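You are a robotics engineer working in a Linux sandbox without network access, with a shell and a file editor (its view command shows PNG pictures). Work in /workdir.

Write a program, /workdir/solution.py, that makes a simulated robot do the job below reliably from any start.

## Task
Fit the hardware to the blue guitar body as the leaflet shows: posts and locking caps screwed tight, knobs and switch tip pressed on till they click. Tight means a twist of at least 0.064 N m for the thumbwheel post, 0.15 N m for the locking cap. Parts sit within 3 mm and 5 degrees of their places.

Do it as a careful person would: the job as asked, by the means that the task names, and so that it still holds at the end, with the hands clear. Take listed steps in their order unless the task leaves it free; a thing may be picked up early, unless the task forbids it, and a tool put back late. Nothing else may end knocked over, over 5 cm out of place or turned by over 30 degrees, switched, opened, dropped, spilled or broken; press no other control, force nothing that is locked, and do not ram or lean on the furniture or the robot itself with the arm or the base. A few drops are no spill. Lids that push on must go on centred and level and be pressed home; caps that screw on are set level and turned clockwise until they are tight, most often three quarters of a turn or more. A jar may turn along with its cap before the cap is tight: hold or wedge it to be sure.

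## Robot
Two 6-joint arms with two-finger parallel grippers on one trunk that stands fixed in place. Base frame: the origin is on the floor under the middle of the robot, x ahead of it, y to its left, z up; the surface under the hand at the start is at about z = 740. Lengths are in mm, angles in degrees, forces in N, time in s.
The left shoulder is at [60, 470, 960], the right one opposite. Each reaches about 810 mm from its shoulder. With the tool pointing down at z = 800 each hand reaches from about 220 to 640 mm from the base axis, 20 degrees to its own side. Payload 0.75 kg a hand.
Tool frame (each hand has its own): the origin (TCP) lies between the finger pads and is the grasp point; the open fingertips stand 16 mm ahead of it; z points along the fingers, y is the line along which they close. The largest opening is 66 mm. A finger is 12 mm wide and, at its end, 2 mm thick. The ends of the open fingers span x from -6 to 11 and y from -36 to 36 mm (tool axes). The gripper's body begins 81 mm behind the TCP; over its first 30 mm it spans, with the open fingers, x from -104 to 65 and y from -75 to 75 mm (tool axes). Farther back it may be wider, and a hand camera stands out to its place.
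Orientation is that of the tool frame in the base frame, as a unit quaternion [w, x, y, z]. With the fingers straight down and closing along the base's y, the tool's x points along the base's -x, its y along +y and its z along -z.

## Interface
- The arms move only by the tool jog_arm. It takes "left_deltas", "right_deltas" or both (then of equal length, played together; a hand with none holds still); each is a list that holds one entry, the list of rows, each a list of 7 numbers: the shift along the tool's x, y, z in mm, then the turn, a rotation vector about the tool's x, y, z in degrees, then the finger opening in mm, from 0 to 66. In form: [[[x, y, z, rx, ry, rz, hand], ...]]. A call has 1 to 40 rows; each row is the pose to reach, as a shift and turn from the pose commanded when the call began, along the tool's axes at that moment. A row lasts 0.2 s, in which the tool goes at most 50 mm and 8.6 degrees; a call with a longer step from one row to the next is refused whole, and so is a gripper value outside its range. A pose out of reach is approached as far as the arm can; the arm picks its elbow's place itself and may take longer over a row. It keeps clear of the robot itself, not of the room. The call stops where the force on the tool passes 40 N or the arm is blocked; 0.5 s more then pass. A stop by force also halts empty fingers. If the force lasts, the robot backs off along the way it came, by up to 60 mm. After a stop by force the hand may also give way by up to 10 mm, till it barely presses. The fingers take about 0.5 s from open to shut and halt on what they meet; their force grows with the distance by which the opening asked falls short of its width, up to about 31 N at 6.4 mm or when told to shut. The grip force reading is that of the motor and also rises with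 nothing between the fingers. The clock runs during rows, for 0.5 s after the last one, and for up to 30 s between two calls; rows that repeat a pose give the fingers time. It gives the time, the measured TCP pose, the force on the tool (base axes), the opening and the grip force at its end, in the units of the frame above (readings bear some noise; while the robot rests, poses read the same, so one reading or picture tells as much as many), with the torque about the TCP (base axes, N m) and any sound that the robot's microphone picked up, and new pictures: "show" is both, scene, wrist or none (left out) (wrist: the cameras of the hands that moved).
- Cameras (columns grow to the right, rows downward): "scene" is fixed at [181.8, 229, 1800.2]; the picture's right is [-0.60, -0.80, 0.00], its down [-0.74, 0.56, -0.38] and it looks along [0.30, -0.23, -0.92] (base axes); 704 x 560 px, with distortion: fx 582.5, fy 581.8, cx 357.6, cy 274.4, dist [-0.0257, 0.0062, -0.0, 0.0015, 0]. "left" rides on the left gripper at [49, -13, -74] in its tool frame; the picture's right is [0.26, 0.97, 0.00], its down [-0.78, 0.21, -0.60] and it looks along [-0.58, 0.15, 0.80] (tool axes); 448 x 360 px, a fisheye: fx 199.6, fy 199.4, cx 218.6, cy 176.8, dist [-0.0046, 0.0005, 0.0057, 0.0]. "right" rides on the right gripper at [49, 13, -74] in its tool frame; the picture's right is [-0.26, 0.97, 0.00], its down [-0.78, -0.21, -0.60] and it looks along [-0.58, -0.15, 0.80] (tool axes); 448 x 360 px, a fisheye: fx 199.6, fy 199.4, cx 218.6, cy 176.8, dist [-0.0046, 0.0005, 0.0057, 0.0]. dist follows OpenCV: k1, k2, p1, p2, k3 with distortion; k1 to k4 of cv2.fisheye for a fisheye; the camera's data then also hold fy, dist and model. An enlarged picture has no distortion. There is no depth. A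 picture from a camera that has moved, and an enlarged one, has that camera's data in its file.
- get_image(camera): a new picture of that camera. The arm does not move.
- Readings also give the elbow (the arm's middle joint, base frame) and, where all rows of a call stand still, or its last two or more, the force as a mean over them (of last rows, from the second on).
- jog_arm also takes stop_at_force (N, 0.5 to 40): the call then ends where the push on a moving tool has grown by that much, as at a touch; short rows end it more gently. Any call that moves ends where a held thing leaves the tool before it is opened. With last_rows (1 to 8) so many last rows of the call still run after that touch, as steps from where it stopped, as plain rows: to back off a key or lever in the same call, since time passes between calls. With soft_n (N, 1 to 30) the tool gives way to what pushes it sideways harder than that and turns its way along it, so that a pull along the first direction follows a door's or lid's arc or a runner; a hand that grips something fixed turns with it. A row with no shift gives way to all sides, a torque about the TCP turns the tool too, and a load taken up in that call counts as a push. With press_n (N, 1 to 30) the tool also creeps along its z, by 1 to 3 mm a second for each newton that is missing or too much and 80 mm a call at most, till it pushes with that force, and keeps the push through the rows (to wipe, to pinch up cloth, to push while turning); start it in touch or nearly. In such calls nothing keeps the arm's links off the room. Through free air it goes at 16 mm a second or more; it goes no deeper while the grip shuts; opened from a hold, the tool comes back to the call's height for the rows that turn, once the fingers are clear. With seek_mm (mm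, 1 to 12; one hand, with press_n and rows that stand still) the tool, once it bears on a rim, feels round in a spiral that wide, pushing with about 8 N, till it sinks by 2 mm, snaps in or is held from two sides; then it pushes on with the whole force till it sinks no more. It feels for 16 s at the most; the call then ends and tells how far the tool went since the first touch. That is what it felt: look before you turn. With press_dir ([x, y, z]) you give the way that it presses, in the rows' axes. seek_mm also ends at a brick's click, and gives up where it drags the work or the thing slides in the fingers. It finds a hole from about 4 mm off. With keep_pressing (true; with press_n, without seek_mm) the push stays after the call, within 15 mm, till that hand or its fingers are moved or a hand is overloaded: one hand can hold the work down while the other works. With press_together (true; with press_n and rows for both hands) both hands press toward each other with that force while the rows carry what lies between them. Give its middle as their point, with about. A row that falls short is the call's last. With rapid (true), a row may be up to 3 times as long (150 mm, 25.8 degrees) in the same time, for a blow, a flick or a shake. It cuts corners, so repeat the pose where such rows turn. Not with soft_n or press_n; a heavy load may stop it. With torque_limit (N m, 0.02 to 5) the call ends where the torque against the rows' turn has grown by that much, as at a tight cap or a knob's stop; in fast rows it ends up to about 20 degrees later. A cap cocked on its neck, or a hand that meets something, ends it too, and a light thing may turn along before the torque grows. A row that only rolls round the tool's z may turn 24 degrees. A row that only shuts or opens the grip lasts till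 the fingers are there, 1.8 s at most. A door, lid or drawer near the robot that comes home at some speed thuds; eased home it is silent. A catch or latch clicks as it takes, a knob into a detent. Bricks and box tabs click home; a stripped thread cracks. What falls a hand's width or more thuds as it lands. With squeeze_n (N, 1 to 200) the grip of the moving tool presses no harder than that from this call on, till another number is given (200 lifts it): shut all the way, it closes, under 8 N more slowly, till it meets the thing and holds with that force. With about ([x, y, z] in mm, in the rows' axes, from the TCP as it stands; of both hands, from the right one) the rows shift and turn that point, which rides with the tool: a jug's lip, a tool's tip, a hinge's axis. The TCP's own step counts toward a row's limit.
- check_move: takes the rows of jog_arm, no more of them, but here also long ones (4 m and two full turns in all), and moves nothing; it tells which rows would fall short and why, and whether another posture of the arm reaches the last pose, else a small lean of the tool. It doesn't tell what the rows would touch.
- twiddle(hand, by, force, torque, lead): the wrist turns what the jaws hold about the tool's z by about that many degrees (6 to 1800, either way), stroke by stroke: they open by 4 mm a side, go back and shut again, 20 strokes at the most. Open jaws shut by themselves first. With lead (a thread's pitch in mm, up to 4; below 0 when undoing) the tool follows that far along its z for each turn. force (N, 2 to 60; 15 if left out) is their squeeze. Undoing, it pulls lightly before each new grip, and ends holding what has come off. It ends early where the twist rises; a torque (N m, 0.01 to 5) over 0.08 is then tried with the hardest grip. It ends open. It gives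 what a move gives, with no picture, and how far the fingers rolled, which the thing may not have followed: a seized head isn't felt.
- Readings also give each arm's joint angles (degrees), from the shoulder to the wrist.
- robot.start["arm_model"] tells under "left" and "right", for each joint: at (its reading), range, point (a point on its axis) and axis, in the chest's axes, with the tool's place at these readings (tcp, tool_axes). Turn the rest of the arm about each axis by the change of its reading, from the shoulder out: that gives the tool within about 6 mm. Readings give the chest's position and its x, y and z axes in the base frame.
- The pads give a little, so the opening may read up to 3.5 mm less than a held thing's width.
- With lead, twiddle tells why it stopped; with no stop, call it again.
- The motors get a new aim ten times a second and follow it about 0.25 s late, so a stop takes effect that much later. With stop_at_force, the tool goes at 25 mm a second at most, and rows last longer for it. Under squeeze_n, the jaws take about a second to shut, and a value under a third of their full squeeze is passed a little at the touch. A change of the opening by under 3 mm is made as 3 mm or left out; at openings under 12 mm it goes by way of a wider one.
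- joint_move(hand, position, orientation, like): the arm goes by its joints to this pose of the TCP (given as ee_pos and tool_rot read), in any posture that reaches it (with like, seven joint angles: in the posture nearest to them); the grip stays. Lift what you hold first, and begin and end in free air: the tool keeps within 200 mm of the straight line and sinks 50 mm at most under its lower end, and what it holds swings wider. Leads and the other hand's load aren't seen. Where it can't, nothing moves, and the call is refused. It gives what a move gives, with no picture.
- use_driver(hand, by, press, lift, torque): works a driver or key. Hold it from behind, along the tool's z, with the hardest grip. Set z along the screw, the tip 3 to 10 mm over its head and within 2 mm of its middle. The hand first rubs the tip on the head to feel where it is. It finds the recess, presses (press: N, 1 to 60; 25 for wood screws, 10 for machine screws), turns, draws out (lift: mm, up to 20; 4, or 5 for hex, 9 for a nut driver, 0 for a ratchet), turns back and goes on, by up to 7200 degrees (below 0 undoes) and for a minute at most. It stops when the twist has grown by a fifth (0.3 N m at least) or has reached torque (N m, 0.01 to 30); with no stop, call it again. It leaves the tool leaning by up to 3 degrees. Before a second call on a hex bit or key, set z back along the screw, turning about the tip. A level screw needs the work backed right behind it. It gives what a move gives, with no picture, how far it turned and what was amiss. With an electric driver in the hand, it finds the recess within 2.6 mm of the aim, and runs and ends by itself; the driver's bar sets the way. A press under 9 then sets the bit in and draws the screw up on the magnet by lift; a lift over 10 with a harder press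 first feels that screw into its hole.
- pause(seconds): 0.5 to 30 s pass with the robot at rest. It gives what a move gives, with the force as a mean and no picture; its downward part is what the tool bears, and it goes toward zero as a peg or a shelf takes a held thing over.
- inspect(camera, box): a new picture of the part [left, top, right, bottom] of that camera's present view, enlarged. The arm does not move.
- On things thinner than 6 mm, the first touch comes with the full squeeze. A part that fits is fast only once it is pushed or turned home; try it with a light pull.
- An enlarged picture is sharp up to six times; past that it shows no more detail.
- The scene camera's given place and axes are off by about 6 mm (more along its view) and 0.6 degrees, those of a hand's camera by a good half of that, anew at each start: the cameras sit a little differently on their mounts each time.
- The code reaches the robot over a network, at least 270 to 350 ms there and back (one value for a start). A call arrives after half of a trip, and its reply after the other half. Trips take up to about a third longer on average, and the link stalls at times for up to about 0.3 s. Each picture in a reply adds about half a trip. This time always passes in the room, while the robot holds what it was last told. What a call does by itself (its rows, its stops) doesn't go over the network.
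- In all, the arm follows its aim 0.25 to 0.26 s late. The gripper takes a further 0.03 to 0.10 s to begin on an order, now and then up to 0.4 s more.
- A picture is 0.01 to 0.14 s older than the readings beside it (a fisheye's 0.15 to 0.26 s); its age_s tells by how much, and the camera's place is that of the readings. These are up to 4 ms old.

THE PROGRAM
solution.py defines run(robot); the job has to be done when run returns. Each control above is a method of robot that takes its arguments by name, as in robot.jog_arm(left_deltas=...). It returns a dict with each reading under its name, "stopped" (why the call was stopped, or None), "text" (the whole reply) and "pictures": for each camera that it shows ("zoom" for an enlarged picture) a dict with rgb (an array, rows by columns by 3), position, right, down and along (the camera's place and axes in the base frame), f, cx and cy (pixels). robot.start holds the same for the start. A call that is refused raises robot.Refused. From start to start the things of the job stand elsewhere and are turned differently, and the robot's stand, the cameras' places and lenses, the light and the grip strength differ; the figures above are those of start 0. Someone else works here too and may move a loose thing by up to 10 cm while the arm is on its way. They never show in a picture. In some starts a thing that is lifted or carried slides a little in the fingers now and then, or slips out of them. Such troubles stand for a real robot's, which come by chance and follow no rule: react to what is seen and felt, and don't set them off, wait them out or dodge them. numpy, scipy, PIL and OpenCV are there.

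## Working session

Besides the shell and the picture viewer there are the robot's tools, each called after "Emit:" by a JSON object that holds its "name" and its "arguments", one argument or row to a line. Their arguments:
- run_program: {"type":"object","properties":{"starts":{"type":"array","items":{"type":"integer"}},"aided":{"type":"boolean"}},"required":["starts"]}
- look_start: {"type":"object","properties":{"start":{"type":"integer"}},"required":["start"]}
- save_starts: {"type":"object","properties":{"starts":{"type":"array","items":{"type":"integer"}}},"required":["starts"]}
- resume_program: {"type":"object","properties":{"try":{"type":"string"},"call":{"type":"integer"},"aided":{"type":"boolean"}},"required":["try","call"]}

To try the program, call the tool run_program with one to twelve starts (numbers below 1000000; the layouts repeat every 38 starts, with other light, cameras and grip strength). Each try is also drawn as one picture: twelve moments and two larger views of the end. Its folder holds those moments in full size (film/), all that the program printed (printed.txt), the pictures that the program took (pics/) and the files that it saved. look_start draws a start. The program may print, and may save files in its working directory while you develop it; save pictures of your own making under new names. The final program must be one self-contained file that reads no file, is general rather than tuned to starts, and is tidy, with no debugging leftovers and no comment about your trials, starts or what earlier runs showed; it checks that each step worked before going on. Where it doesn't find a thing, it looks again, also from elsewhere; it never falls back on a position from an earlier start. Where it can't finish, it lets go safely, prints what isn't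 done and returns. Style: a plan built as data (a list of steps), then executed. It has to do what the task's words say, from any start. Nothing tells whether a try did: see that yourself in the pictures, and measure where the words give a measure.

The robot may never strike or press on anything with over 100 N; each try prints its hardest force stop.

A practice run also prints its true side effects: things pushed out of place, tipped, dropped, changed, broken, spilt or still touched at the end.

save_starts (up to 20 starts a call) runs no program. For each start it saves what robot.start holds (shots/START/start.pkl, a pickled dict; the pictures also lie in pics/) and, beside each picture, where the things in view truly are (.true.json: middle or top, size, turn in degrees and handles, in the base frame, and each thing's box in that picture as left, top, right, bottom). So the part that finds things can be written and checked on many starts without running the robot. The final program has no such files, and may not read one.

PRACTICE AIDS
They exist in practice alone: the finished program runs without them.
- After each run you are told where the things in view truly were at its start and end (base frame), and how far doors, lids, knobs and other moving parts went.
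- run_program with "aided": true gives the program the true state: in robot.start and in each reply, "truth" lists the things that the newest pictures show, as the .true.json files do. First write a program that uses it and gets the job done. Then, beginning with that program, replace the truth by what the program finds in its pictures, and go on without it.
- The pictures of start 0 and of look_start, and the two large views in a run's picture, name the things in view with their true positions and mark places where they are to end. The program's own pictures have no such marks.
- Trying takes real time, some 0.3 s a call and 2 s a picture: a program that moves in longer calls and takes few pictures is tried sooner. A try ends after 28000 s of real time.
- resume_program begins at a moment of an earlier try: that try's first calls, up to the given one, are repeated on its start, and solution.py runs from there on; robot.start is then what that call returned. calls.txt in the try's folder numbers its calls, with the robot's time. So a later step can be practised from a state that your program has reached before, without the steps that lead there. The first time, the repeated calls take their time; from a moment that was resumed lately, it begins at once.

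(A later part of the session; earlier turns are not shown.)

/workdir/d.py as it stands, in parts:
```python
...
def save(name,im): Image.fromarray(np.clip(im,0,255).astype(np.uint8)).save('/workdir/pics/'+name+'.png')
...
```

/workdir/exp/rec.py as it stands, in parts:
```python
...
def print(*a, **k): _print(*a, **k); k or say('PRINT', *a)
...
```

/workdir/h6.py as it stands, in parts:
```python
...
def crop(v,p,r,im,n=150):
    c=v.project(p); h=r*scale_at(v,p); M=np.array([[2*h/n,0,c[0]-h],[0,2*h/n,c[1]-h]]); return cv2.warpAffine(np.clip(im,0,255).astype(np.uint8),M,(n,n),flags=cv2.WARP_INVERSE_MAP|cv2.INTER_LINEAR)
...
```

Emit:
{"name": "run_program", "arguments": {
  "starts": [58,87,1000,2024,777,31337,32,33,34,35,36,37]
}}

```text
start 58: the program ran to its end; ended at 3098 s after 1420 calls; force stops 0; side effects: none; picture: runs/019_start58/film.png
truly, at the start (base frame, mm): black humbucker pickup middle [615.0, 394.0, 762.0], turned 63.0 degrees; pickup ring middle [422.0, 375.0, 752.0], turned -90.0 degrees; cream humbucker pickup middle [619.0, 292.0, 761.0], turned 142.0 degrees; pickup ring middle [452.0, 276.0, 752.0], turned 3.0 degrees; guitar bridge middle [519.0, -337.0, 755.0], turned 150.0 degrees; brass saddle middle [385.0, 329.0, 756.0], turned 151.0 degrees; brass saddle middle [350.0, 326.0, 756.0], turned -179.0 degrees; brass saddle middle [286.0, 260.0, 756.0], turned 139.0 degrees; brass saddle middle [284.0, 346.0, 756.0], turned 101.0 degrees; brass saddle middle [523.0, 274.0, 756.0], turned 102.0 degrees; brass saddle middle [345.0, 271.0, 756.0], turned 171.0 degrees; tailpiece middle [623.0, -222.0, 746.0], turned 1.0 degrees; thumbwheel post middle [290.0, -365.0, 760.0], turned 92.0 degrees; locking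 cap middle [626.0, -305.0, 746.0], turned 13.0 degrees; thumbwheel post middle [286.0, -317.0, 760.0], turned -23.0 degrees; locking cap middle [512.0, -448.0, 751.0], turned -18.0 degrees
truly, at the end (base frame, mm): black humbucker pickup middle [440.0, -2.0, 790.0], turned 91.0 degrees; pickup ring middle [440.0, -90.0, 796.0], turned -89.0 degrees; cream humbucker pickup middle [440.0, -90.0, 790.0], turned -89.0 degrees; pickup ring middle [440.0, -2.0, 796.0], turned -89.0 degrees; guitar bridge middle [439.0, 42.0, 805.0], turned 90.0 degrees; brass saddle middle [444.0, 42.0, 812.0], turned 91.0 degrees; brass saddle middle [433.0, 42.0, 812.0], turned -89.0 degrees; brass saddle middle [423.0, 42.0, 812.0], turned 90.0 degrees; brass saddle middle [412.0, 42.0, 812.0], turned 91.0 degrees; brass saddle middle [465.0, 43.0, 812.0], turned -90.0 degrees; brass saddle middle [454.0, 43.0, 812.0], turned 90.0 degrees; tailpiece middle [438.0, 90.0, 801.0], turned -90.0 degrees; thumbwheel post middle [396.0, 42.0, 797.0], turned 153.0 degrees; locking cap middle [481.0, 90.0, 814.0], turned 50.0 degrees; thumbwheel post middle [482.0, 42.0, 797.0], turned -175.0 degrees; locking cap middle [395.0, 90.0, 814.0], turned 41.0 degrees
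saddle at (5.25, 44): it does not go in; setting it aside
tailpiece at (0, 92): the fingers did not get hold of it; looking again
tailpiece at (0, 92): the fingers did not get hold of it; looking again
tailpiece at (0, 92): the fingers did not get hold of it; looking again
tailpiece at (0, 92): the fingers did not get hold of it; looking again
tailpiece at (0, 92): the fingers did not get hold of it; looking again
tailpiece at (0, 92): it slipped out of the fingers; looking again

start 87: the program ran to its end; ended at 2746 s after 1222 calls; force stops 0; side effects: none; picture: runs/019_start87/film.png
truly, at the start (base frame, mm): black humbucker pickup middle [681.0, 399.0, 759.0], turned -119.0 degrees; pickup ring middle [436.0, 397.0, 752.0], turned 47.0 degrees; cream humbucker pickup middle [613.0, 306.0, 762.0], turned -65.0 degrees; pickup ring middle [452.0, 256.0, 752.0], turned -8.0 degrees; guitar bridge middle [587.0, -275.0, 755.0], turned -90.0 degrees; brass saddle middle [529.0, 323.0, 756.0], turned -172.0 degrees; brass saddle middle [338.0, 392.0, 756.0], turned 92.0 degrees; brass saddle middle [381.0, 281.0, 756.0], turned 27.0 degrees; brass saddle middle [499.0, 238.0, 756.0], turned -18.0 degrees; brass saddle middle [404.0, 313.0, 756.0], turned -66.0 degrees; brass saddle middle [345.0, 285.0, 756.0], turned -81.0 degrees; tailpiece middle [329.0, -356.0, 755.0], turned -16.0 degrees; thumbwheel post middle [689.0, -253.0, 751.0], turned -86.0 degrees; locking cap middle [702.0, -378.0, 746.0], turned -80.0 degrees; thumbwheel post middle [476.0, -369.0, 760.0], turned -19.0 degrees; locking cap middle [542.0, -470.0, 746.0], turned 42.0 degrees
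truly, at the end (base frame, mm): black humbucker pickup middle [491.0, -4.0, 790.0], turned -90.0 degrees; pickup ring middle [490.0, -91.0, 796.0], turned 90.0 degrees; cream humbucker pickup middle [491.0, -91.0, 790.0], turned 90.0 degrees; pickup ring middle [492.0, -5.0, 796.0], turned 90.0 degrees; guitar bridge middle [490.0, 40.0, 805.0], turned -90.0 degrees; brass saddle middle [506.0, 40.0, 812.0], turned 90.0 degrees; brass saddle middle [475.0, 40.0, 812.0], turned -90.0 degrees; brass saddle middle [485.0, 40.0, 812.0], turned -90.0 degrees; brass saddle middle [517.0, 40.0, 812.0], turned -90.0 degrees; brass saddle middle [464.0, 40.0, 812.0], turned 90.0 degrees; brass saddle middle [496.0, 40.0, 812.0], turned 90.0 degrees; tailpiece middle [491.0, 88.0, 801.0], turned 90.0 degrees; thumbwheel post middle [534.0, 40.0, 797.0], turned -146.0 degrees; locking cap middle [533.0, 88.0, 814.0], turned -97.0 degrees; thumbwheel post middle [448.0, 40.0, 797.0], turned -95.0 degrees; locking cap middle [447.0, 88.0, 814.0], turned -109.0 degrees
black pickup at (0, 0): it is not where it was; looking again
bridge at (0, 44): it cannot be put on as it is held; setting it aside

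start 1000: the program ran to its end; ended at 3148 s after 1401 calls; force stops 0; side effects: none; picture: runs/019_start1000/film.png
truly, at the start (base frame, mm): black humbucker pickup middle [611.0, 361.0, 762.0], turned 3.0 degrees; pickup ring middle [512.0, 357.0, 752.0], turned 90.0 degrees; cream humbucker pickup middle [716.0, 245.0, 762.0], turned -107.0 degrees; pickup ring middle [587.0, 243.0, 752.0], turned -72.0 degrees; guitar bridge middle [739.0, -306.0, 751.0], turned -150.0 degrees; brass saddle middle [459.0, 308.0, 756.0], turned 26.0 degrees; brass saddle middle [440.0, 259.0, 756.0], turned 38.0 degrees; brass saddle middle [540.0, 399.0, 756.0], turned 50.0 degrees; brass saddle middle [499.0, 232.0, 756.0], turned -118.0 degrees; brass saddle middle [723.0, 338.0, 747.0], turned 83.0 degrees; brass saddle middle [573.0, 317.0, 756.0], turned -170.0 degrees; tailpiece middle [637.0, -365.0, 755.0], turned -90.0 degrees; thumbwheel post middle [383.0, -379.0, 760.0], turned 75.0 degrees; locking cap middle [511.0, -280.0, 755.0], turned -99.0 degrees; thumbwheel post middle [549.0, -322.0, 760.0], turned -12.0 degrees; locking cap middle [589.0, -398.0, 755.0], turned -2.0 degrees
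truly, at the end (base frame, mm): black humbucker pickup middle [539.0, -2.0, 790.0], turned 91.0 degrees; pickup ring middle [539.0, -90.0, 796.0], turned -89.0 degrees; cream humbucker pickup middle [539.0, -91.0, 790.0], turned 91.0 degrees; pickup ring middle [538.0, -2.0, 796.0], turned -89.0 degrees; guitar bridge middle [537.0, 42.0, 805.0], turned 91.0 degrees; brass saddle middle [543.0, 41.0, 812.0], turned 90.0 degrees; brass saddle middle [553.0, 42.0, 812.0], turned -89.0 degrees; brass saddle middle [522.0, 42.0, 812.0], turned -90.0 degrees; brass saddle middle [564.0, 42.0, 812.0], turned -90.0 degrees; brass saddle middle [511.0, 41.0, 812.0], turned 90.0 degrees; brass saddle middle [532.0, 41.0, 812.0], turned -90.0 degrees; tailpiece middle [537.0, 90.0, 801.0], turned 91.0 degrees; thumbwheel post middle [494.0, 41.0, 797.0], turned -98.0 degrees; locking cap middle [580.0, 90.0, 814.0], turned -126.0 degrees; thumbwheel post middle [580.0, 42.0, 797.0], turned -134.0 degrees; locking cap middle [494.0, 89.0, 814.0], turned 61.0 degrees
thumbwheel post at (-43, 44): it is not where it was; looking again
bridge at (0, 44): it is not where it was; looking again
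locking cap at (43, 92): it is not on its place; looking again
knob at (-92, 128): it cannot be put on as it is held; setting it aside

start 2024: the program ran to its end; ended at 2999 s after 1314 calls; force stops 0; side effects: none; picture: runs/019_start2024/film.png
truly, at the start (base frame, mm): black humbucker pickup middle [607.0, 286.0, 762.0], turned 175.0 degrees; pickup ring middle [472.0, 325.0, 752.0], turned -90.0 degrees; cream humbucker pickup middle [690.0, 212.0, 759.0], turned 135.0 degrees; pickup ring middle [498.0, 229.0, 752.0], turned -157.0 degrees; guitar bridge middle [308.0, -377.0, 750.0], turned -175.0 degrees; brass saddle middle [422.0, 187.0, 756.0], turned -10.0 degrees; brass saddle middle [536.0, 301.0, 756.0], turned 172.0 degrees; brass saddle middle [409.0, 335.0, 756.0], turned -86.0 degrees; brass saddle middle [335.0, 323.0, 756.0], turned -66.0 degrees; brass saddle middle [564.0, 269.0, 756.0], turned 3.0 degrees; brass saddle middle [559.0, 227.0, 756.0], turned -115.0 degrees; tailpiece middle [587.0, -415.0, 755.0], turned -90.0 degrees; thumbwheel post middle [609.0, -342.0, 760.0], turned 46.0 degrees; thumbwheel post middle [500.0, -363.0, 759.0], turned 24.0 degrees; locking cap middle [528.0, -501.0, 746.0], turned 81.0 degrees; black control knob middle [558.0, -371.0, 757.0], turned -155.0 degrees
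truly, at the end (base frame, mm): black humbucker pickup middle [490.0, -53.0, 790.0], turned -90.0 degrees; pickup ring middle [491.0, -140.0, 796.0], turned 89.0 degrees; cream humbucker pickup middle [491.0, -141.0, 790.0], turned 90.0 degrees; pickup ring middle [490.0, -53.0, 796.0], turned -90.0 degrees; guitar bridge middle [490.0, -9.0, 805.0], turned -90.0 degrees; brass saddle middle [517.0, -8.0, 812.0], turned 90.0 degrees; brass saddle middle [474.0, -8.0, 812.0], turned 90.0 degrees; brass saddle middle [463.0, -8.0, 812.0], turned 91.0 degrees; brass saddle middle [485.0, -8.0, 812.0], turned 90.0 degrees; brass saddle middle [495.0, -8.0, 812.0], turned 90.0 degrees; brass saddle middle [506.0, -8.0, 812.0], turned -90.0 degrees; tailpiece middle [491.0, 39.0, 801.0], turned -90.0 degrees; thumbwheel post middle [533.0, -9.0, 797.0], turned -93.0 degrees; locking cap middle [533.0, 39.0, 814.0], turned -44.0 degrees; thumbwheel post middle [447.0, -9.0, 797.0], turned -123.0 degrees; locking cap middle [447.0, 39.0, 814.0], turned -8.0 degrees
black pickup at (0, 0): it slipped out of the fingers; looking again
cream pickup at (0, -88): the fingers did not get hold of it; looking again
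cream pickup at (0, -88): the fingers did not get hold of it; looking again
tailpiece at (0, 92): it is not on its place; looking again

start 777: the program ran to its end; ended at 3009 s after 1302 calls; force stops 0; side effects: none; picture: runs/019_start777/film.png
truly, at the start (base frame, mm): black humbucker pickup middle [629.0, 341.0, 762.0], turned 35.0 degrees; pickup ring middle [461.0, 348.0, 752.0], turned -48.0 degrees; cream humbucker pickup middle [597.0, 230.0, 762.0], turned -90.0 degrees; pickup ring middle [501.0, 233.0, 752.0], turned -41.0 degrees; guitar bridge middle [584.0, -342.0, 755.0], turned 82.0 degrees; brass saddle middle [403.0, 185.0, 756.0], turned -146.0 degrees; brass saddle middle [560.0, 348.0, 756.0], turned -126.0 degrees; brass saddle middle [570.0, 277.0, 756.0], turned 18.0 degrees; brass saddle middle [386.0, 270.0, 756.0], turned -110.0 degrees; brass saddle middle [337.0, 261.0, 756.0], turned 8.0 degrees; brass saddle middle [436.0, 182.0, 756.0], turned 128.0 degrees; tailpiece middle [404.0, -378.0, 755.0], turned -42.0 degrees; thumbwheel post middle [489.0, -297.0, 760.0], turned 140.0 degrees; locking cap middle [581.0, -416.0, 755.0], turned 56.0 degrees; thumbwheel post middle [677.0, -322.0, 751.0], turned -118.0 degrees; locking cap middle [614.0, -487.0, 755.0], turned -103.0 degrees
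truly, at the end (base frame, mm): black humbucker pickup middle [489.0, -52.0, 790.0], turned 91.0 degrees; pickup ring middle [489.0, -141.0, 796.0], turned 91.0 degrees; cream humbucker pickup middle [489.0, -141.0, 790.0], turned 91.0 degrees; pickup ring middle [488.0, -52.0, 796.0], turned 91.0 degrees; guitar bridge middle [488.0, -8.0, 805.0], turned 91.0 degrees; brass saddle middle [504.0, -8.0, 812.0], turned -90.0 degrees; brass saddle middle [462.0, -8.0, 812.0], turned -89.0 degrees; brass saddle middle [483.0, -8.0, 812.0], turned 91.0 degrees; brass saddle middle [493.0, -8.0, 812.0], turned 91.0 degrees; brass saddle middle [472.0, -8.0, 812.0], turned -89.0 degrees; brass saddle middle [514.0, -8.0, 812.0], turned -89.0 degrees; tailpiece middle [487.0, 40.0, 801.0], turned -89.0 degrees; thumbwheel post middle [531.0, -8.0, 797.0], turned -179.0 degrees; locking cap middle [530.0, 40.0, 814.0], turned -8.0 degrees; thumbwheel post middle [445.0, -9.0, 797.0], turned -118.0 degrees; locking cap middle [444.0, 39.0, 814.0], turned -139.0 degrees
pickup ring at (0, 0): it cannot be put on as it is held; setting it aside
thumbwheel post at (43, 44): the fingers did not get hold of it; looking again
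thumbwheel post at (43, 44): it is not where it was; looking again

start 31337: the program ran to its end; ended at 2598 s after 1089 calls; force stops 0; side effects: none; picture: runs/019_start31337/film.png
truly, at the start (base frame, mm): black humbucker pickup middle [597.0, 375.0, 762.0], turned -90.0 degrees; pickup ring middle [484.0, 345.0, 752.0], turned -133.0 degrees; cream humbucker pickup middle [587.0, 305.0, 762.0], turned 11.0 degrees; pickup ring middle [447.0, 244.0, 752.0], turned 92.0 degrees; guitar bridge middle [606.0, -285.0, 755.0], turned 135.0 degrees; brass saddle middle [333.0, 234.0, 756.0], turned 176.0 degrees; brass saddle middle [673.0, 309.0, 747.0], turned 12.0 degrees; brass saddle middle [401.0, 322.0, 756.0], turned -1.0 degrees; brass saddle middle [560.0, 251.0, 756.0], turned 93.0 degrees; brass saddle middle [675.0, 283.0, 747.0], turned -5.0 degrees; brass saddle middle [335.0, 311.0, 756.0], turned -91.0 degrees; tailpiece middle [587.0, -365.0, 755.0], turned -90.0 degrees; thumbwheel post middle [293.0, -300.0, 751.0], turned -62.0 degrees; locking cap middle [503.0, -248.0, 755.0], turned -79.0 degrees; thumbwheel post middle [395.0, -281.0, 760.0], turned 104.0 degrees; locking cap middle [346.0, -427.0, 755.0], turned -107.0 degrees
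truly, at the end (base frame, mm): black humbucker pickup middle [489.0, -1.0, 790.0], turned -90.0 degrees; pickup ring middle [490.0, -89.0, 796.0], turned -90.0 degrees; cream humbucker pickup middle [490.0, -89.0, 790.0], turned -90.0 degrees; pickup ring middle [490.0, -1.0, 796.0], turned -90.0 degrees; guitar bridge middle [489.0, 43.0, 805.0], turned 90.0 degrees; brass saddle middle [504.0, 44.0, 812.0], turned 91.0 degrees; brass saddle middle [462.0, 43.0, 812.0], turned 90.0 degrees; brass saddle middle [494.0, 44.0, 812.0], turned -89.0 degrees; brass saddle middle [515.0, 44.0, 812.0], turned 90.0 degrees; brass saddle middle [483.0, 44.0, 812.0], turned 91.0 degrees; brass saddle middle [473.0, 43.0, 812.0], turned 90.0 degrees; tailpiece middle [488.0, 91.0, 801.0], turned 90.0 degrees; thumbwheel post middle [446.0, 43.0, 797.0], turned 113.0 degrees; locking cap middle [531.0, 92.0, 814.0], turned -147.0 degrees; thumbwheel post middle [532.0, 44.0, 797.0], turned -145.0 degrees; locking cap middle [445.0, 91.0, 814.0], turned 103.0 degrees
switch tip at (78, -144): it cannot be put on as it is held; setting it aside

start 32: the program ran to its end; ended at 3487 s after 1527 calls; force stops 0; side effects: none; picture: runs/019_start32/film.png
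truly, at the start (base frame, mm): black humbucker pickup middle [699.0, 302.0, 762.0], turned -82.0 degrees; pickup ring middle [548.0, 313.0, 752.0], turned 1.0 degrees; cream humbucker pickup middle [647.0, 230.0, 762.0], turned -90.0 degrees; pickup ring middle [522.0, 230.0, 752.0], turned -90.0 degrees; guitar bridge middle [728.0, -327.0, 753.0], turned 73.0 degrees; brass saddle middle [448.0, 305.0, 756.0], turned -16.0 degrees; brass saddle middle [431.0, 347.0, 756.0], turned 158.0 degrees; brass saddle middle [597.0, 318.0, 756.0], turned -31.0 degrees; brass saddle middle [403.0, 335.0, 756.0], turned 38.0 degrees; brass saddle middle [672.0, 183.0, 756.0], turned 118.0 degrees; brass saddle middle [625.0, 278.0, 756.0], turned -34.0 degrees; tailpiece middle [668.0, -394.0, 755.0], turned -68.0 degrees; thumbwheel post middle [410.0, -388.0, 760.0], turned 42.0 degrees; locking cap middle [583.0, -381.0, 755.0], turned -95.0 degrees; thumbwheel post middle [720.0, -242.0, 751.0], turned -57.0 degrees; locking cap middle [531.0, -487.0, 755.0], turned 26.0 degrees
truly, at the end (base frame, mm): black humbucker pickup middle [538.0, -50.0, 790.0], turned -88.0 degrees; pickup ring middle [540.0, -139.0, 796.0], turned -89.0 degrees; cream humbucker pickup middle [539.0, -138.0, 790.0], turned -89.0 degrees; pickup ring middle [538.0, -50.0, 796.0], turned 92.0 degrees; brass saddle middle [552.0, -6.0, 812.0], turned -89.0 degrees; tailpiece middle [535.0, 42.0, 801.0], turned -89.0 degrees; thumbwheel post middle [494.0, -8.0, 797.0], turned -93.0 degrees; locking cap middle [492.0, 40.0, 814.0], turned -166.0 degrees; locking cap middle [578.0, 42.0, 814.0], turned 101.0 degrees; black control knob middle [445.0, -35.0, 804.0], turned 8.0 degrees; black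 control knob middle [428.0, 19.0, 804.0], turned 159.0 degrees; black control knob middle [443.0, 75.0, 804.0], turned -123.0 degrees; amber switch tip middle [619.0, -193.0, 806.0], turned -132.0 degrees
pickup ring at (0, -88): it slipped out of the fingers; looking again
pickup ring at (0, -88): it slipped out of the fingers; looking again
thumbwheel post at (43, 44): it cannot be put on as it is held; setting it aside
saddle at (26.25, 44): the fingers did not get hold of it; looking again
saddle at (5.25, 44): the fingers did not get hold of it; looking again
locking cap at (43, 92): it slipped out of the fingers; looking again

start 33: the program ran to its end; ended at 2694 s after 1183 calls; force stops 0; side effects: none; picture: runs/019_start33/film.png
truly, at the start (base frame, mm): black humbucker pickup middle [553.0, 380.0, 762.0], turned -178.0 degrees; pickup ring middle [472.0, 375.0, 752.0], turned -90.0 degrees; cream humbucker pickup middle [658.0, 275.0, 762.0], turned 51.0 degrees; pickup ring middle [448.0, 248.0, 752.0], turned -91.0 degrees; guitar bridge middle [587.0, -275.0, 755.0], turned -90.0 degrees; brass saddle middle [510.0, 234.0, 756.0], turned -139.0 degrees; brass saddle middle [332.0, 390.0, 756.0], turned -127.0 degrees; brass saddle middle [547.0, 238.0, 756.0], turned -6.0 degrees; brass saddle middle [335.0, 316.0, 756.0], turned 170.0 degrees; brass saddle middle [351.0, 271.0, 756.0], turned -13.0 degrees; brass saddle middle [383.0, 298.0, 756.0], turned -172.0 degrees; tailpiece middle [656.0, -340.0, 755.0], turned -107.0 degrees; thumbwheel post middle [415.0, -333.0, 760.0], turned 13.0 degrees; locking cap middle [504.0, -379.0, 755.0], turned -22.0 degrees; thumbwheel post middle [375.0, -298.0, 760.0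], turned 60.0 degrees; locking cap middle [659.0, -408.0, 755.0], turned 11.0 degrees
truly, at the end (base frame, mm): black humbucker pickup middle [491.0, -4.0, 790.0], turned 90.0 degrees; pickup ring middle [490.0, -92.0, 796.0], turned -90.0 degrees; cream humbucker pickup middle [490.0, -92.0, 790.0], turned -90.0 degrees; pickup ring middle [492.0, -4.0, 796.0], turned 90.0 degrees; guitar bridge middle [491.0, 40.0, 805.0], turned -90.0 degrees; tailpiece middle [491.0, 89.0, 801.0], turned 90.0 degrees; thumbwheel post middle [448.0, 40.0, 797.0], turned -81.0 degrees; locking cap middle [534.0, 88.0, 814.0], turned -114.0 degrees; thumbwheel post middle [534.0, 40.0, 797.0], turned -115.0 degrees; locking cap middle [448.0, 88.0, 814.0], turned 52.0 degrees; black control knob middle [383.0, 68.0, 804.0], turned 104.0 degrees; black control knob middle [399.0, 14.0, 804.0], turned 90.0 degrees; black control knob middle [399.0, 124.0, 804.0], turned 0.0 degrees; amber switch tip middle [569.0, -148.0, 806.0], turned 105.0 degrees
pickup ring at (0, -88): it slipped out of the fingers; looking again
pickup ring at (0, -88): it cannot be put on as it is held; setting it aside
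pickup ring at (0, -88): there is no place to set it down; looking again
tailpiece at (0, 92): it is not where it was; looking again
locking cap at (-43, 92): the fingers did not get hold of it; looking again
knob at (-92, 128): it is not where it was; looking again
switch tip at (78, -144): it is not where it was; looking again

start 34: the program ran to its end; ended at 2981 s after 1365 calls; force stops 0; side effects: none; picture: runs/019_start34/film.png
truly, at the start (base frame, mm): black humbucker pickup middle [640.0, 326.0, 762.0], turned -51.0 degrees; pickup ring middle [464.0, 337.0, 752.0], turned 17.0 degrees; cream humbucker pickup middle [597.0, 230.0, 762.0], turned -90.0 degrees; pickup ring middle [452.0, 212.0, 752.0], turned 13.0 degrees; guitar bridge middle [636.0, -336.0, 755.0], turned -85.0 degrees; brass saddle middle [346.0, 313.0, 756.0], turned 83.0 degrees; brass saddle middle [657.0, 233.0, 756.0], turned -94.0 degrees; brass saddle middle [571.0, 191.0, 756.0], turned 36.0 degrees; brass saddle middle [560.0, 272.0, 756.0], turned -147.0 degrees; brass saddle middle [523.0, 309.0, 756.0], turned -147.0 degrees; tailpiece middle [604.0, -379.0, 755.0], turned -99.0 degrees; thumbwheel post middle [360.0, -331.0, 760.0], turned -31.0 degrees; locking cap middle [450.0, -402.0, 755.0], turned -11.0 degrees; thumbwheel post middle [306.0, -433.0, 750.0], turned 159.0 degrees; locking cap middle [591.0, -444.0, 755.0], turned 124.0 degrees; black control knob middle [690.0, -381.0, 748.0], turned -16.0 degrees
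truly, at the end (base frame, mm): black humbucker pickup middle [488.0, -50.0, 790.0], turned -89.0 degrees; pickup ring middle [490.0, -138.0, 796.0], turned 91.0 degrees; cream humbucker pickup middle [490.0, -138.0, 790.0], turned 91.0 degrees; pickup ring middle [487.0, -50.0, 796.0], turned 91.0 degrees; guitar bridge middle [486.0, -5.0, 805.0], turned -89.0 degrees; brass saddle middle [471.0, -6.0, 812.0], turned -89.0 degrees; brass saddle middle [492.0, -6.0, 812.0], turned -89.0 degrees; brass saddle middle [481.0, -6.0, 812.0], turned 91.0 degrees; brass saddle middle [502.0, -5.0, 812.0], turned -89.0 degrees; brass saddle middle [460.0, -6.0, 812.0], turned 92.0 degrees; brass saddle middle [513.0, -5.0, 812.0], turned -89.0 degrees; tailpiece middle [484.0, 43.0, 801.0], turned -89.0 degrees; thumbwheel post middle [529.0, -4.0, 797.0], turned -132.0 degrees; locking cap middle [528.0, 44.0, 814.0], turned -136.0 degrees; thumbwheel post middle [443.0, -6.0, 797.0], turned -52.0 degrees; locking cap middle [442.0, 42.0, 814.0], turned 31.0 degrees
cream pickup at (0, -88): it is not where it was; looking again
thumbwheel post at (-43, 44): it is not where it was; looking again
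saddle at (26.25, 44): it does not go in; setting it aside
saddle at (-26.25, 44): it does not go in; setting it aside
saddle at (-26.25, 44): it cannot be put on as it is held; setting it aside
tailpiece at (0, 92): it cannot be put on as it is held; setting it aside

start 35: the program ran to its end; ended at 2830 s after 1268 calls; force stops 0; side effects: none; picture: runs/019_start35/film.png
truly, at the start (base frame, mm): black humbucker pickup middle [625.0, 369.0, 759.0], turned 165.0 degrees; pickup ring middle [422.0, 375.0, 752.0], turned -90.0 degrees; cream humbucker pickup middle [547.0, 280.0, 762.0], turned -90.0 degrees; pickup ring middle [402.0, 289.0, 752.0], turned 9.0 degrees; guitar bridge middle [525.0, -313.0, 755.0], turned -93.0 degrees; brass saddle middle [563.0, 342.0, 756.0], turned -173.0 degrees; brass saddle middle [511.0, 339.0, 756.0], turned -127.0 degrees; brass saddle middle [487.0, 276.0, 756.0], turned 45.0 degrees; brass saddle middle [352.0, 387.0, 756.0], turned 149.0 degrees; brass saddle middle [340.0, 235.0, 756.0], turned -54.0 degrees; brass saddle middle [349.0, 276.0, 756.0], turned 21.0 degrees; tailpiece middle [595.0, -360.0, 755.0], turned 75.0 degrees; thumbwheel post middle [427.0, -263.0, 767.0], turned -90.0 degrees; locking cap middle [298.0, -370.0, 755.0], turned 25.0 degrees; thumbwheel post middle [631.0, -275.0, 750.0], turned -168.0 degrees; locking cap middle [486.0, -437.0, 755.0], turned 0.0 degrees
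truly, at the end (base frame, mm): black humbucker pickup middle [441.0, -4.0, 790.0], turned 90.0 degrees; pickup ring middle [442.0, -93.0, 796.0], turned -89.0 degrees; cream humbucker pickup middle [441.0, -93.0, 790.0], turned 90.0 degrees; pickup ring middle [442.0, -5.0, 796.0], turned -90.0 degrees; guitar bridge middle [441.0, 39.0, 805.0], turned 90.0 degrees; brass saddle middle [415.0, 39.0, 812.0], turned -90.0 degrees; brass saddle middle [436.0, 39.0, 812.0], turned 88.0 degrees; brass saddle middle [468.0, 39.0, 812.0], turned 90.0 degrees; brass saddle middle [426.0, 39.0, 812.0], turned 90.0 degrees; brass saddle middle [457.0, 39.0, 812.0], turned 90.0 degrees; brass saddle middle [447.0, 39.0, 812.0], turned -90.0 degrees; tailpiece middle [441.0, 88.0, 801.0], turned 90.0 degrees; thumbwheel post middle [398.0, 39.0, 797.0], turned 62.0 degrees; locking cap middle [484.0, 88.0, 814.0], turned -126.0 degrees; thumbwheel post middle [484.0, 40.0, 797.0], turned 42.0 degrees; locking cap middle [398.0, 87.0, 814.0], turned 174.0 degrees
thumbwheel post at (-43, 44): it does not go in; setting it aside
bridge at (0, 44): it cannot be put on as it is held; setting it aside

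start 36: the program ran to its end; ended at 3203 s after 1445 calls; force stops 0; side effects: none; picture: runs/019_start36/film.png
truly, at the start (base frame, mm): black humbucker pickup middle [704.0, 388.0, 762.0], turned 32.0 degrees; pickup ring middle [511.0, 390.0, 752.0], turned -134.0 degrees; cream humbucker pickup middle [739.0, 268.0, 758.0], turned -142.0 degrees; pickup ring middle [557.0, 273.0, 752.0], turned 14.0 degrees; guitar bridge middle [442.0, -359.0, 755.0], turned -26.0 degrees; brass saddle middle [469.0, 281.0, 756.0], turned 130.0 degrees; brass saddle middle [445.0, 274.0, 756.0], turned 71.0 degrees; brass saddle middle [446.0, 373.0, 756.0], turned 171.0 degrees; brass saddle middle [397.0, 316.0, 756.0], turned -70.0 degrees; brass saddle middle [578.0, 378.0, 756.0], turned 121.0 degrees; brass saddle middle [435.0, 324.0, 756.0], turned -139.0 degrees; tailpiece middle [597.0, -352.0, 755.0], turned 6.0 degrees; thumbwheel post middle [385.0, -359.0, 760.0], turned 86.0 degrees; locking cap middle [720.0, -202.0, 751.0], turned -103.0 degrees; thumbwheel post middle [728.0, -296.0, 751.0], turned 74.0 degrees; locking cap middle [659.0, -427.0, 755.0], turned 40.0 degrees
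truly, at the end (base frame, mm): black humbucker pickup middle [541.0, -8.0, 790.0], turned 91.0 degrees; pickup ring middle [541.0, -96.0, 796.0], turned 90.0 degrees; cream humbucker pickup middle [541.0, -96.0, 790.0], turned 90.0 degrees; pickup ring middle [542.0, -8.0, 796.0], turned 91.0 degrees; guitar bridge middle [541.0, 36.0, 805.0], turned 90.0 degrees; brass saddle middle [525.0, 36.0, 812.0], turned -90.0 degrees; brass saddle middle [536.0, 36.0, 812.0], turned -89.0 degrees; brass saddle middle [514.0, 35.0, 812.0], turned 91.0 degrees; tailpiece middle [540.0, 84.0, 801.0], turned 91.0 degrees; locking cap middle [498.0, 83.0, 814.0], turned -160.0 degrees; thumbwheel post middle [498.0, 35.0, 797.0], turned 168.0 degrees; locking cap middle [584.0, 84.0, 814.0], turned 15.0 degrees; black control knob middle [433.0, 63.0, 804.0], turned -176.0 degrees; black control knob middle [449.0, 9.0, 804.0], turned -136.0 degrees; amber switch tip middle [620.0, -152.0, 806.0], turned -78.0 degrees
thumbwheel post at (43, 44): it is not where it was; looking again
bridge at (0, 44): it cannot be put on as it is held; setting it aside
tailpiece at (0, 92): the fingers did not get hold of it; looking again
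tailpiece at (0, 92): the fingers did not get hold of it; looking again
locking cap at (43, 92): no grasp takes it to its place; looking again
locking cap at (-43, 92): the fingers did not get hold of it; looking again
switch tip at (78, -144): the fingers did not get hold of it; looking again

start 37: the program ran to its end; ended at 3676 s after 1684 calls; force stops 0; side effects: none; picture: runs/019_start37/film.png
truly, at the start (base frame, mm): black humbucker pickup middle [633.0, 375.0, 762.0], turned -114.0 degrees; pickup ring middle [472.0, 375.0, 752.0], turned -90.0 degrees; cream humbucker pickup middle [625.0, 276.0, 762.0], turned -97.0 degrees; pickup ring middle [450.0, 251.0, 752.0], turned -95.0 degrees; guitar bridge middle [587.0, -275.0, 755.0], turned -90.0 degrees; brass saddle middle [516.0, 230.0, 756.0], turned 4.0 degrees; brass saddle middle [545.0, 339.0, 756.0], turned -18.0 degrees; brass saddle middle [578.0, 233.0, 756.0], turned 179.0 degrees; brass saddle middle [477.0, 301.0, 756.0], turned 119.0 degrees; brass saddle middle [568.0, 346.0, 756.0], turned -68.0 degrees; brass saddle middle [408.0, 352.0, 756.0], turned -84.0 degrees; tailpiece middle [587.0, -365.0, 755.0], turned -90.0 degrees; thumbwheel post middle [305.0, -301.0, 750.0], turned 178.0 degrees; locking cap middle [405.0, -334.0, 755.0], turned -80.0 degrees; thumbwheel post middle [534.0, -313.0, 760.0], turned 131.0 degrees; locking cap middle [427.0, -447.0, 751.0], turned -133.0 degrees
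truly, at the end (base frame, mm): black humbucker pickup middle [495.0, -7.0, 790.0], turned -92.0 degrees; pickup ring middle [493.0, -95.0, 796.0], turned -92.0 degrees; cream humbucker pickup middle [492.0, -94.0, 790.0], turned 89.0 degrees; pickup ring middle [495.0, -7.0, 796.0], turned 88.0 degrees; guitar bridge middle [496.0, 37.0, 805.0], turned -92.0 degrees; brass saddle middle [512.0, 37.0, 812.0], turned 88.0 degrees; brass saddle middle [491.0, 37.0, 812.0], turned -92.0 degrees; brass saddle middle [523.0, 36.0, 812.0], turned -92.0 degrees; brass saddle middle [502.0, 37.0, 812.0], turned 88.0 degrees; brass saddle middle [480.0, 38.0, 812.0], turned -92.0 degrees; brass saddle middle [470.0, 38.0, 812.0], turned 88.0 degrees; tailpiece middle [498.0, 85.0, 801.0], turned 89.0 degrees; thumbwheel post middle [453.0, 38.0, 797.0], turned -103.0 degrees; locking cap middle [540.0, 84.0, 814.0], turned 152.0 degrees; thumbwheel post middle [539.0, 36.0, 797.0], turned -97.0 degrees; locking cap middle [454.0, 86.0, 814.0], turned 1.0 degrees
locking cap at (-43, 92): the fingers keep coming off it; looking again
```

```bash
cd /workdir; cmp solution.py final_019.py && echo same; ls runs/019_start32 runs/019_start32/film; python3 -c "
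from PIL import Image; import glob
for f in sorted(glob.glob('runs/019_start32/film/*'))[-4:]: print(f, Image.open(f).size if f.endswith('png') else '')
print(Image.open('runs/019_start32/film.png').size)"; tail -4 runs/019_start32/calls.txt | cut -c1-200; grep -c . runs/019_start*/printed.txt; grep -l Stopped runs/019_start*/printed.txt
```

```text
same
runs/019_start32:
calls.txt
film
film.png
pics
printed.txt
solution.py

runs/019_start32/film:
00_0s.png
01_100s.png
02_161s.png
03_329s.png
04_638s.png
05_879s.png
06_1206s.png
07_1489s.png
08_2046s.png
09_2793s.png
10_3104s.png
11_3487s.png
runs/019_start32/film/08_2046s.png (640, 400)
runs/019_start32/film/09_2793s.png (640, 400)
runs/019_start32/film/10_3104s.png (640, 400)
runs/019_start32/film/11_3487s.png (640, 400)
(1280, 1000)
1524 3480.6 s jog_arm
1525 3480.9 s inspect
1526 3481.5 s inspect
1527 3486.4 s jog_arm
runs/019_start1000/printed.txt:4
runs/019_start2024/printed.txt:4
runs/019_start31337/printed.txt:1
runs/019_start32/printed.txt:6
runs/019_start33/printed.txt:7
runs/019_start34/printed.txt:6
runs/019_start35/printed.txt:2
runs/019_start36/printed.txt:7
runs/019_start37/printed.txt:1
runs/019_start58/printed.txt:7
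runs/019_start777/printed.txt:3
runs/019_start87/printed.txt:2
```

View /workdir/runs/019_start32/film.png

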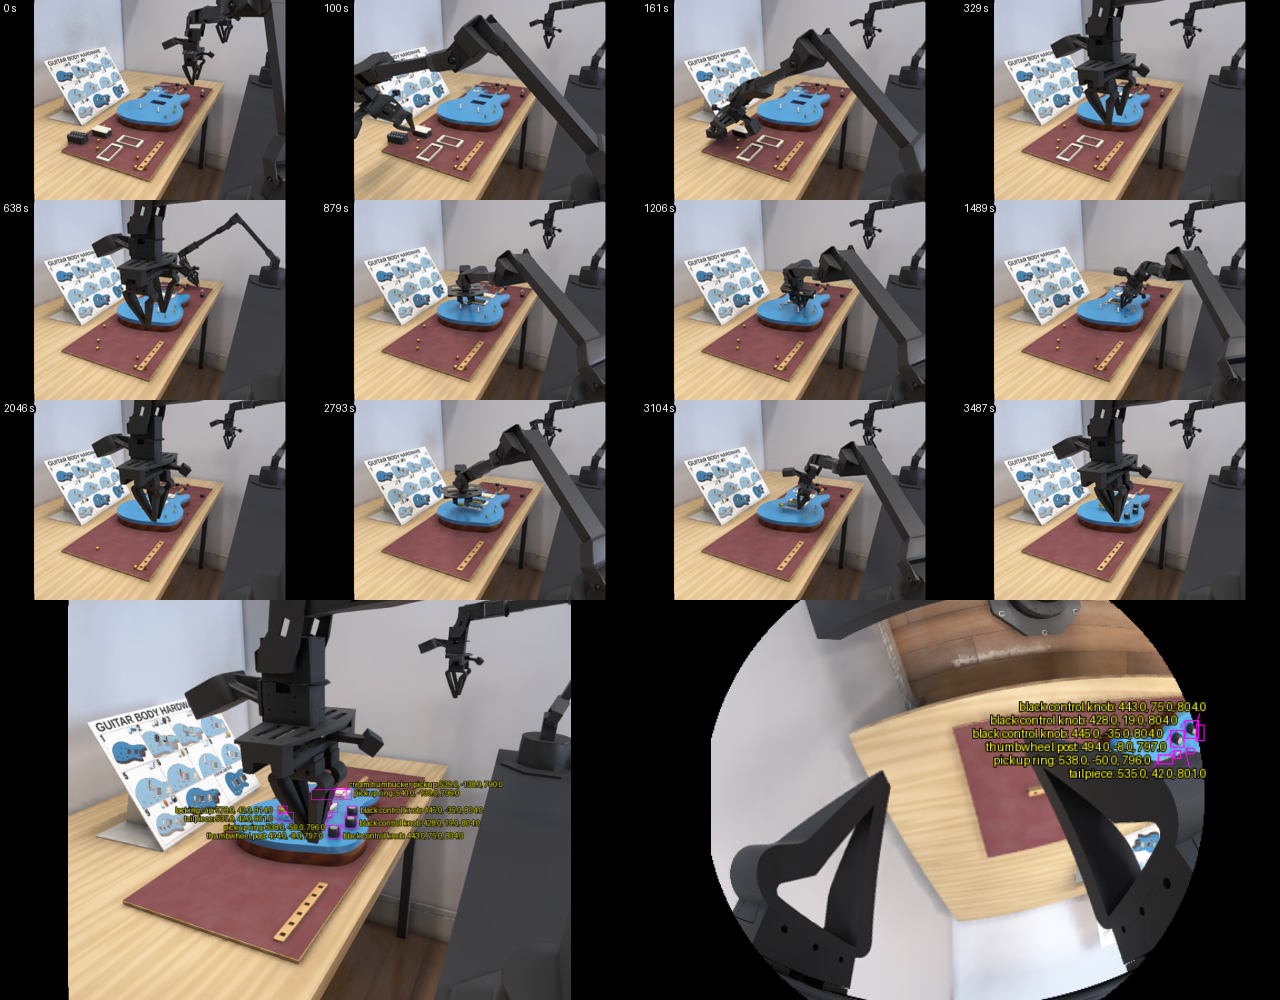

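```bash
cd /workdir; cmp solution.py final_019.py && echo same; ls runs | grep 019; ls runs/019_start58; ls runs/019_start58/film; ls runs/019_start58/pics | tail -20
```

```text
same
019_start1000
019_start2024
019_start31337
019_start32
019_start33
019_start34
019_start35
019_start36
019_start37
019_start58
019_start777
019_start87
calls.txt
film
film.png
pics
printed.txt
solution.py
00_0s.png
01_72s.png
02_177s.png
03_286s.png
04_443s.png
05_697s.png
06_1067s.png
07_1322s.png
08_1628s.png
09_2006s.png
10_2739s.png
11_3098s.png
963_zoom.json
963_zoom.png
973_zoom.json
973_zoom.png
974_zoom.json
974_zoom.png
976_zoom.json
976_zoom.png
979_zoom.json
979_zoom.png
983_zoom.json
983_zoom.png
994_zoom.json
994_zoom.png
995_zoom.json
995_zoom.png
997_zoom.json
997_zoom.png
999_zoom.json
999_zoom.png
```

```bash
cd /workdir; python3 - <<'E'
from PIL import Image
import glob
for s in [58,87,1000,2024,777,31337,32,33,34,35,36,37]:
    f=sorted(glob.glob(f'runs/019_start{s}/film/*.png'))[-1]
    print(s,f,Image.open(f).size, Image.open(f'runs/019_start{s}/film.png').size, len(glob.glob(f'runs/019_start{s}/pics/*.png')))
E
tail -25 runs/019_start58/printed.txt; tail -8 runs/019_start58/calls.txt
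```

```text
58 runs/019_start58/film/11_3098s.png (640, 400) (1280, 1000) 348
87 runs/019_start87/film/11_2746s.png (640, 400) (1280, 1000) 314
1000 runs/019_start1000/film/11_3148s.png (640, 400) (1280, 1000) 329
2024 runs/019_start2024/film/11_2999s.png (640, 400) (1280, 1000) 338
777 runs/019_start777/film/11_3009s.png (640, 400) (1280, 1000) 301
31337 runs/019_start31337/film/11_2598s.png (640, 400) (1280, 1000) 266
32 runs/019_start32/film/11_3487s.png (640, 400) (1280, 1000) 361
33 runs/019_start33/film/11_2694s.png (640, 400) (1280, 1000) 304
34 runs/019_start34/film/11_2981s.png (640, 400) (1280, 1000) 352
35 runs/019_start35/film/11_2830s.png (640, 400) (1280, 1000) 317
36 runs/019_start36/film/11_3203s.png (640, 400) (1280, 1000) 338
37 runs/019_start37/film/11_3676s.png (640, 400) (1280, 1000) 364
saddle at (5.25, 44): it does not go in; setting it aside
tailpiece at (0, 92): the fingers did not get hold of it; looking again
tailpiece at (0, 92): the fingers did not get hold of it; looking again
tailpiece at (0, 92): the fingers did not get hold of it; looking again
tailpiece at (0, 92): the fingers did not get hold of it; looking again
tailpiece at (0, 92): the fingers did not get hold of it; looking again
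tailpiece at (0, 92): it slipped out of the fingers; looking again
1413 3085.1 s jog_arm
1414 3087.1 s jog_arm
1415 3088.7 s jog_arm
1416 3090.9 s jog_arm
1417 3093.1 s jog_arm
1418 3093.4 s inspect
1419 3093.9 s inspect
1420 3098.2 s jog_arm
```

View /workdir/runs/019_start58/film.png

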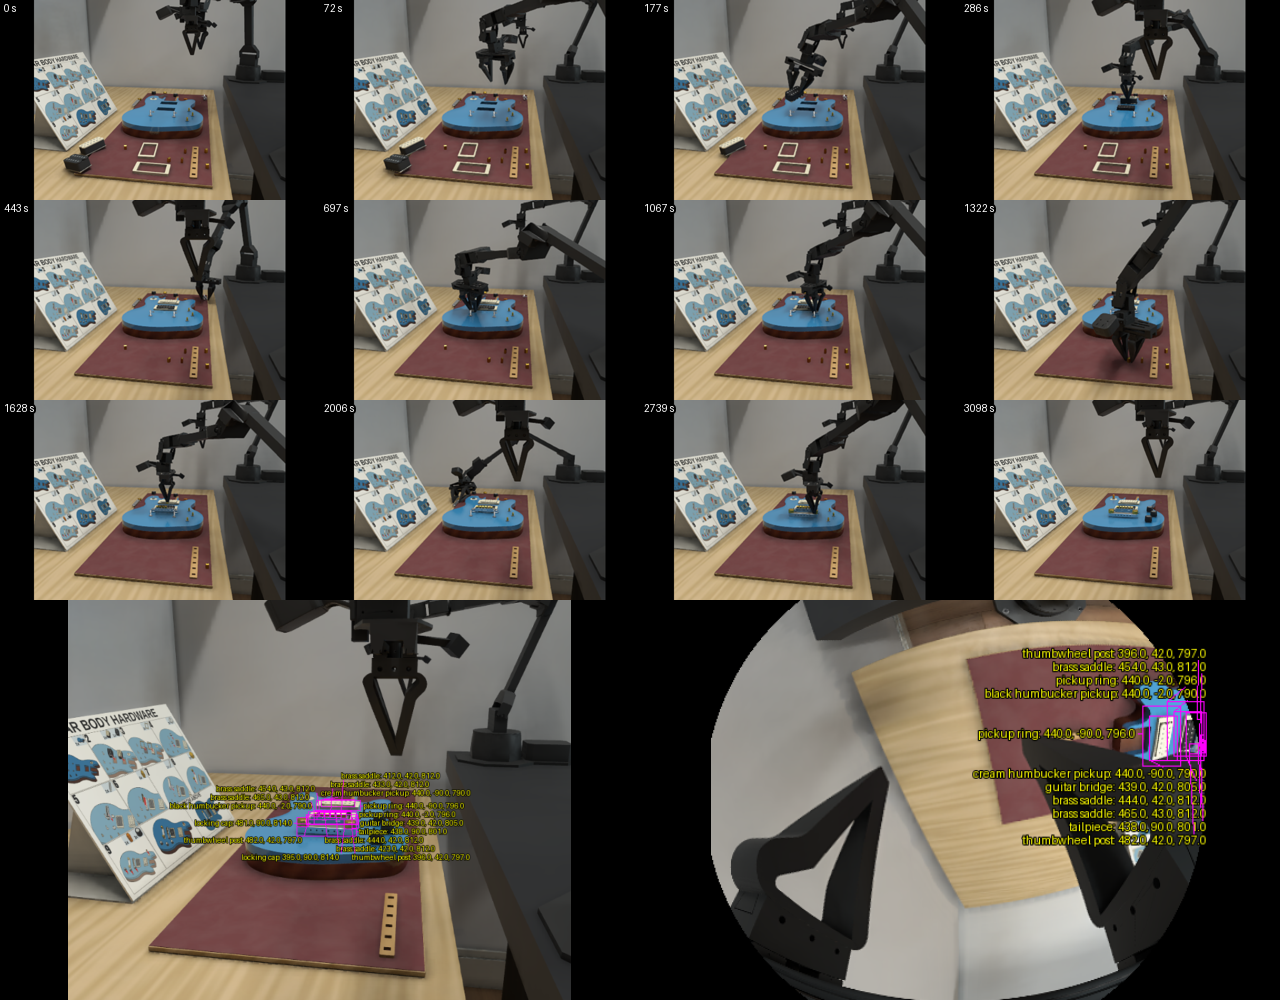

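```bash
cd /workdir; mkdir -p chk; python3 - <<'E'
from PIL import Image, ImageDraw
import glob, numpy as np
S=[58,87,1000,2024,777,31337,32,33,34,35,36,37]
tiles=[]
for s in S:
    f=sorted(glob.glob(f'runs/019_start{s}/film/*.png'))[-1]
    im=Image.open(f).convert('RGB'); a=np.asarray(im).astype(int)
    m=(a[...,2]>a[...,0]+45)&(a[...,2]>110)
    import cv2
    n,l,st,c=cv2.connectedComponentsWithStats(cv2.morphologyEx(m.astype(np.uint8),cv2.MORPH_CLOSE,np.ones((7,7),np.uint8)))
    k=1+np.argmax(st[1:,4]); x,y,w,h=st[k,:4]
    cx,cy=x+w/2,y+h/2
    t=im.crop((int(cx-110),int(cy-75),int(cx+110),int(cy+65))).resize((660,420),Image.LANCZOS)
    ImageDraw.Draw(t).text((5,5),str(s),fill=(255,255,0))
    tiles.append(t)
for j in range(2):
    W=Image.new('RGB',(1320,1260))
    for i,t in enumerate(tiles[6*j:6*j+6]): W.paste(t,((i%2)*660,(i//2)*420))
    W.save(f'chk/end{j}.png')
E
```

```text
(no output)
```

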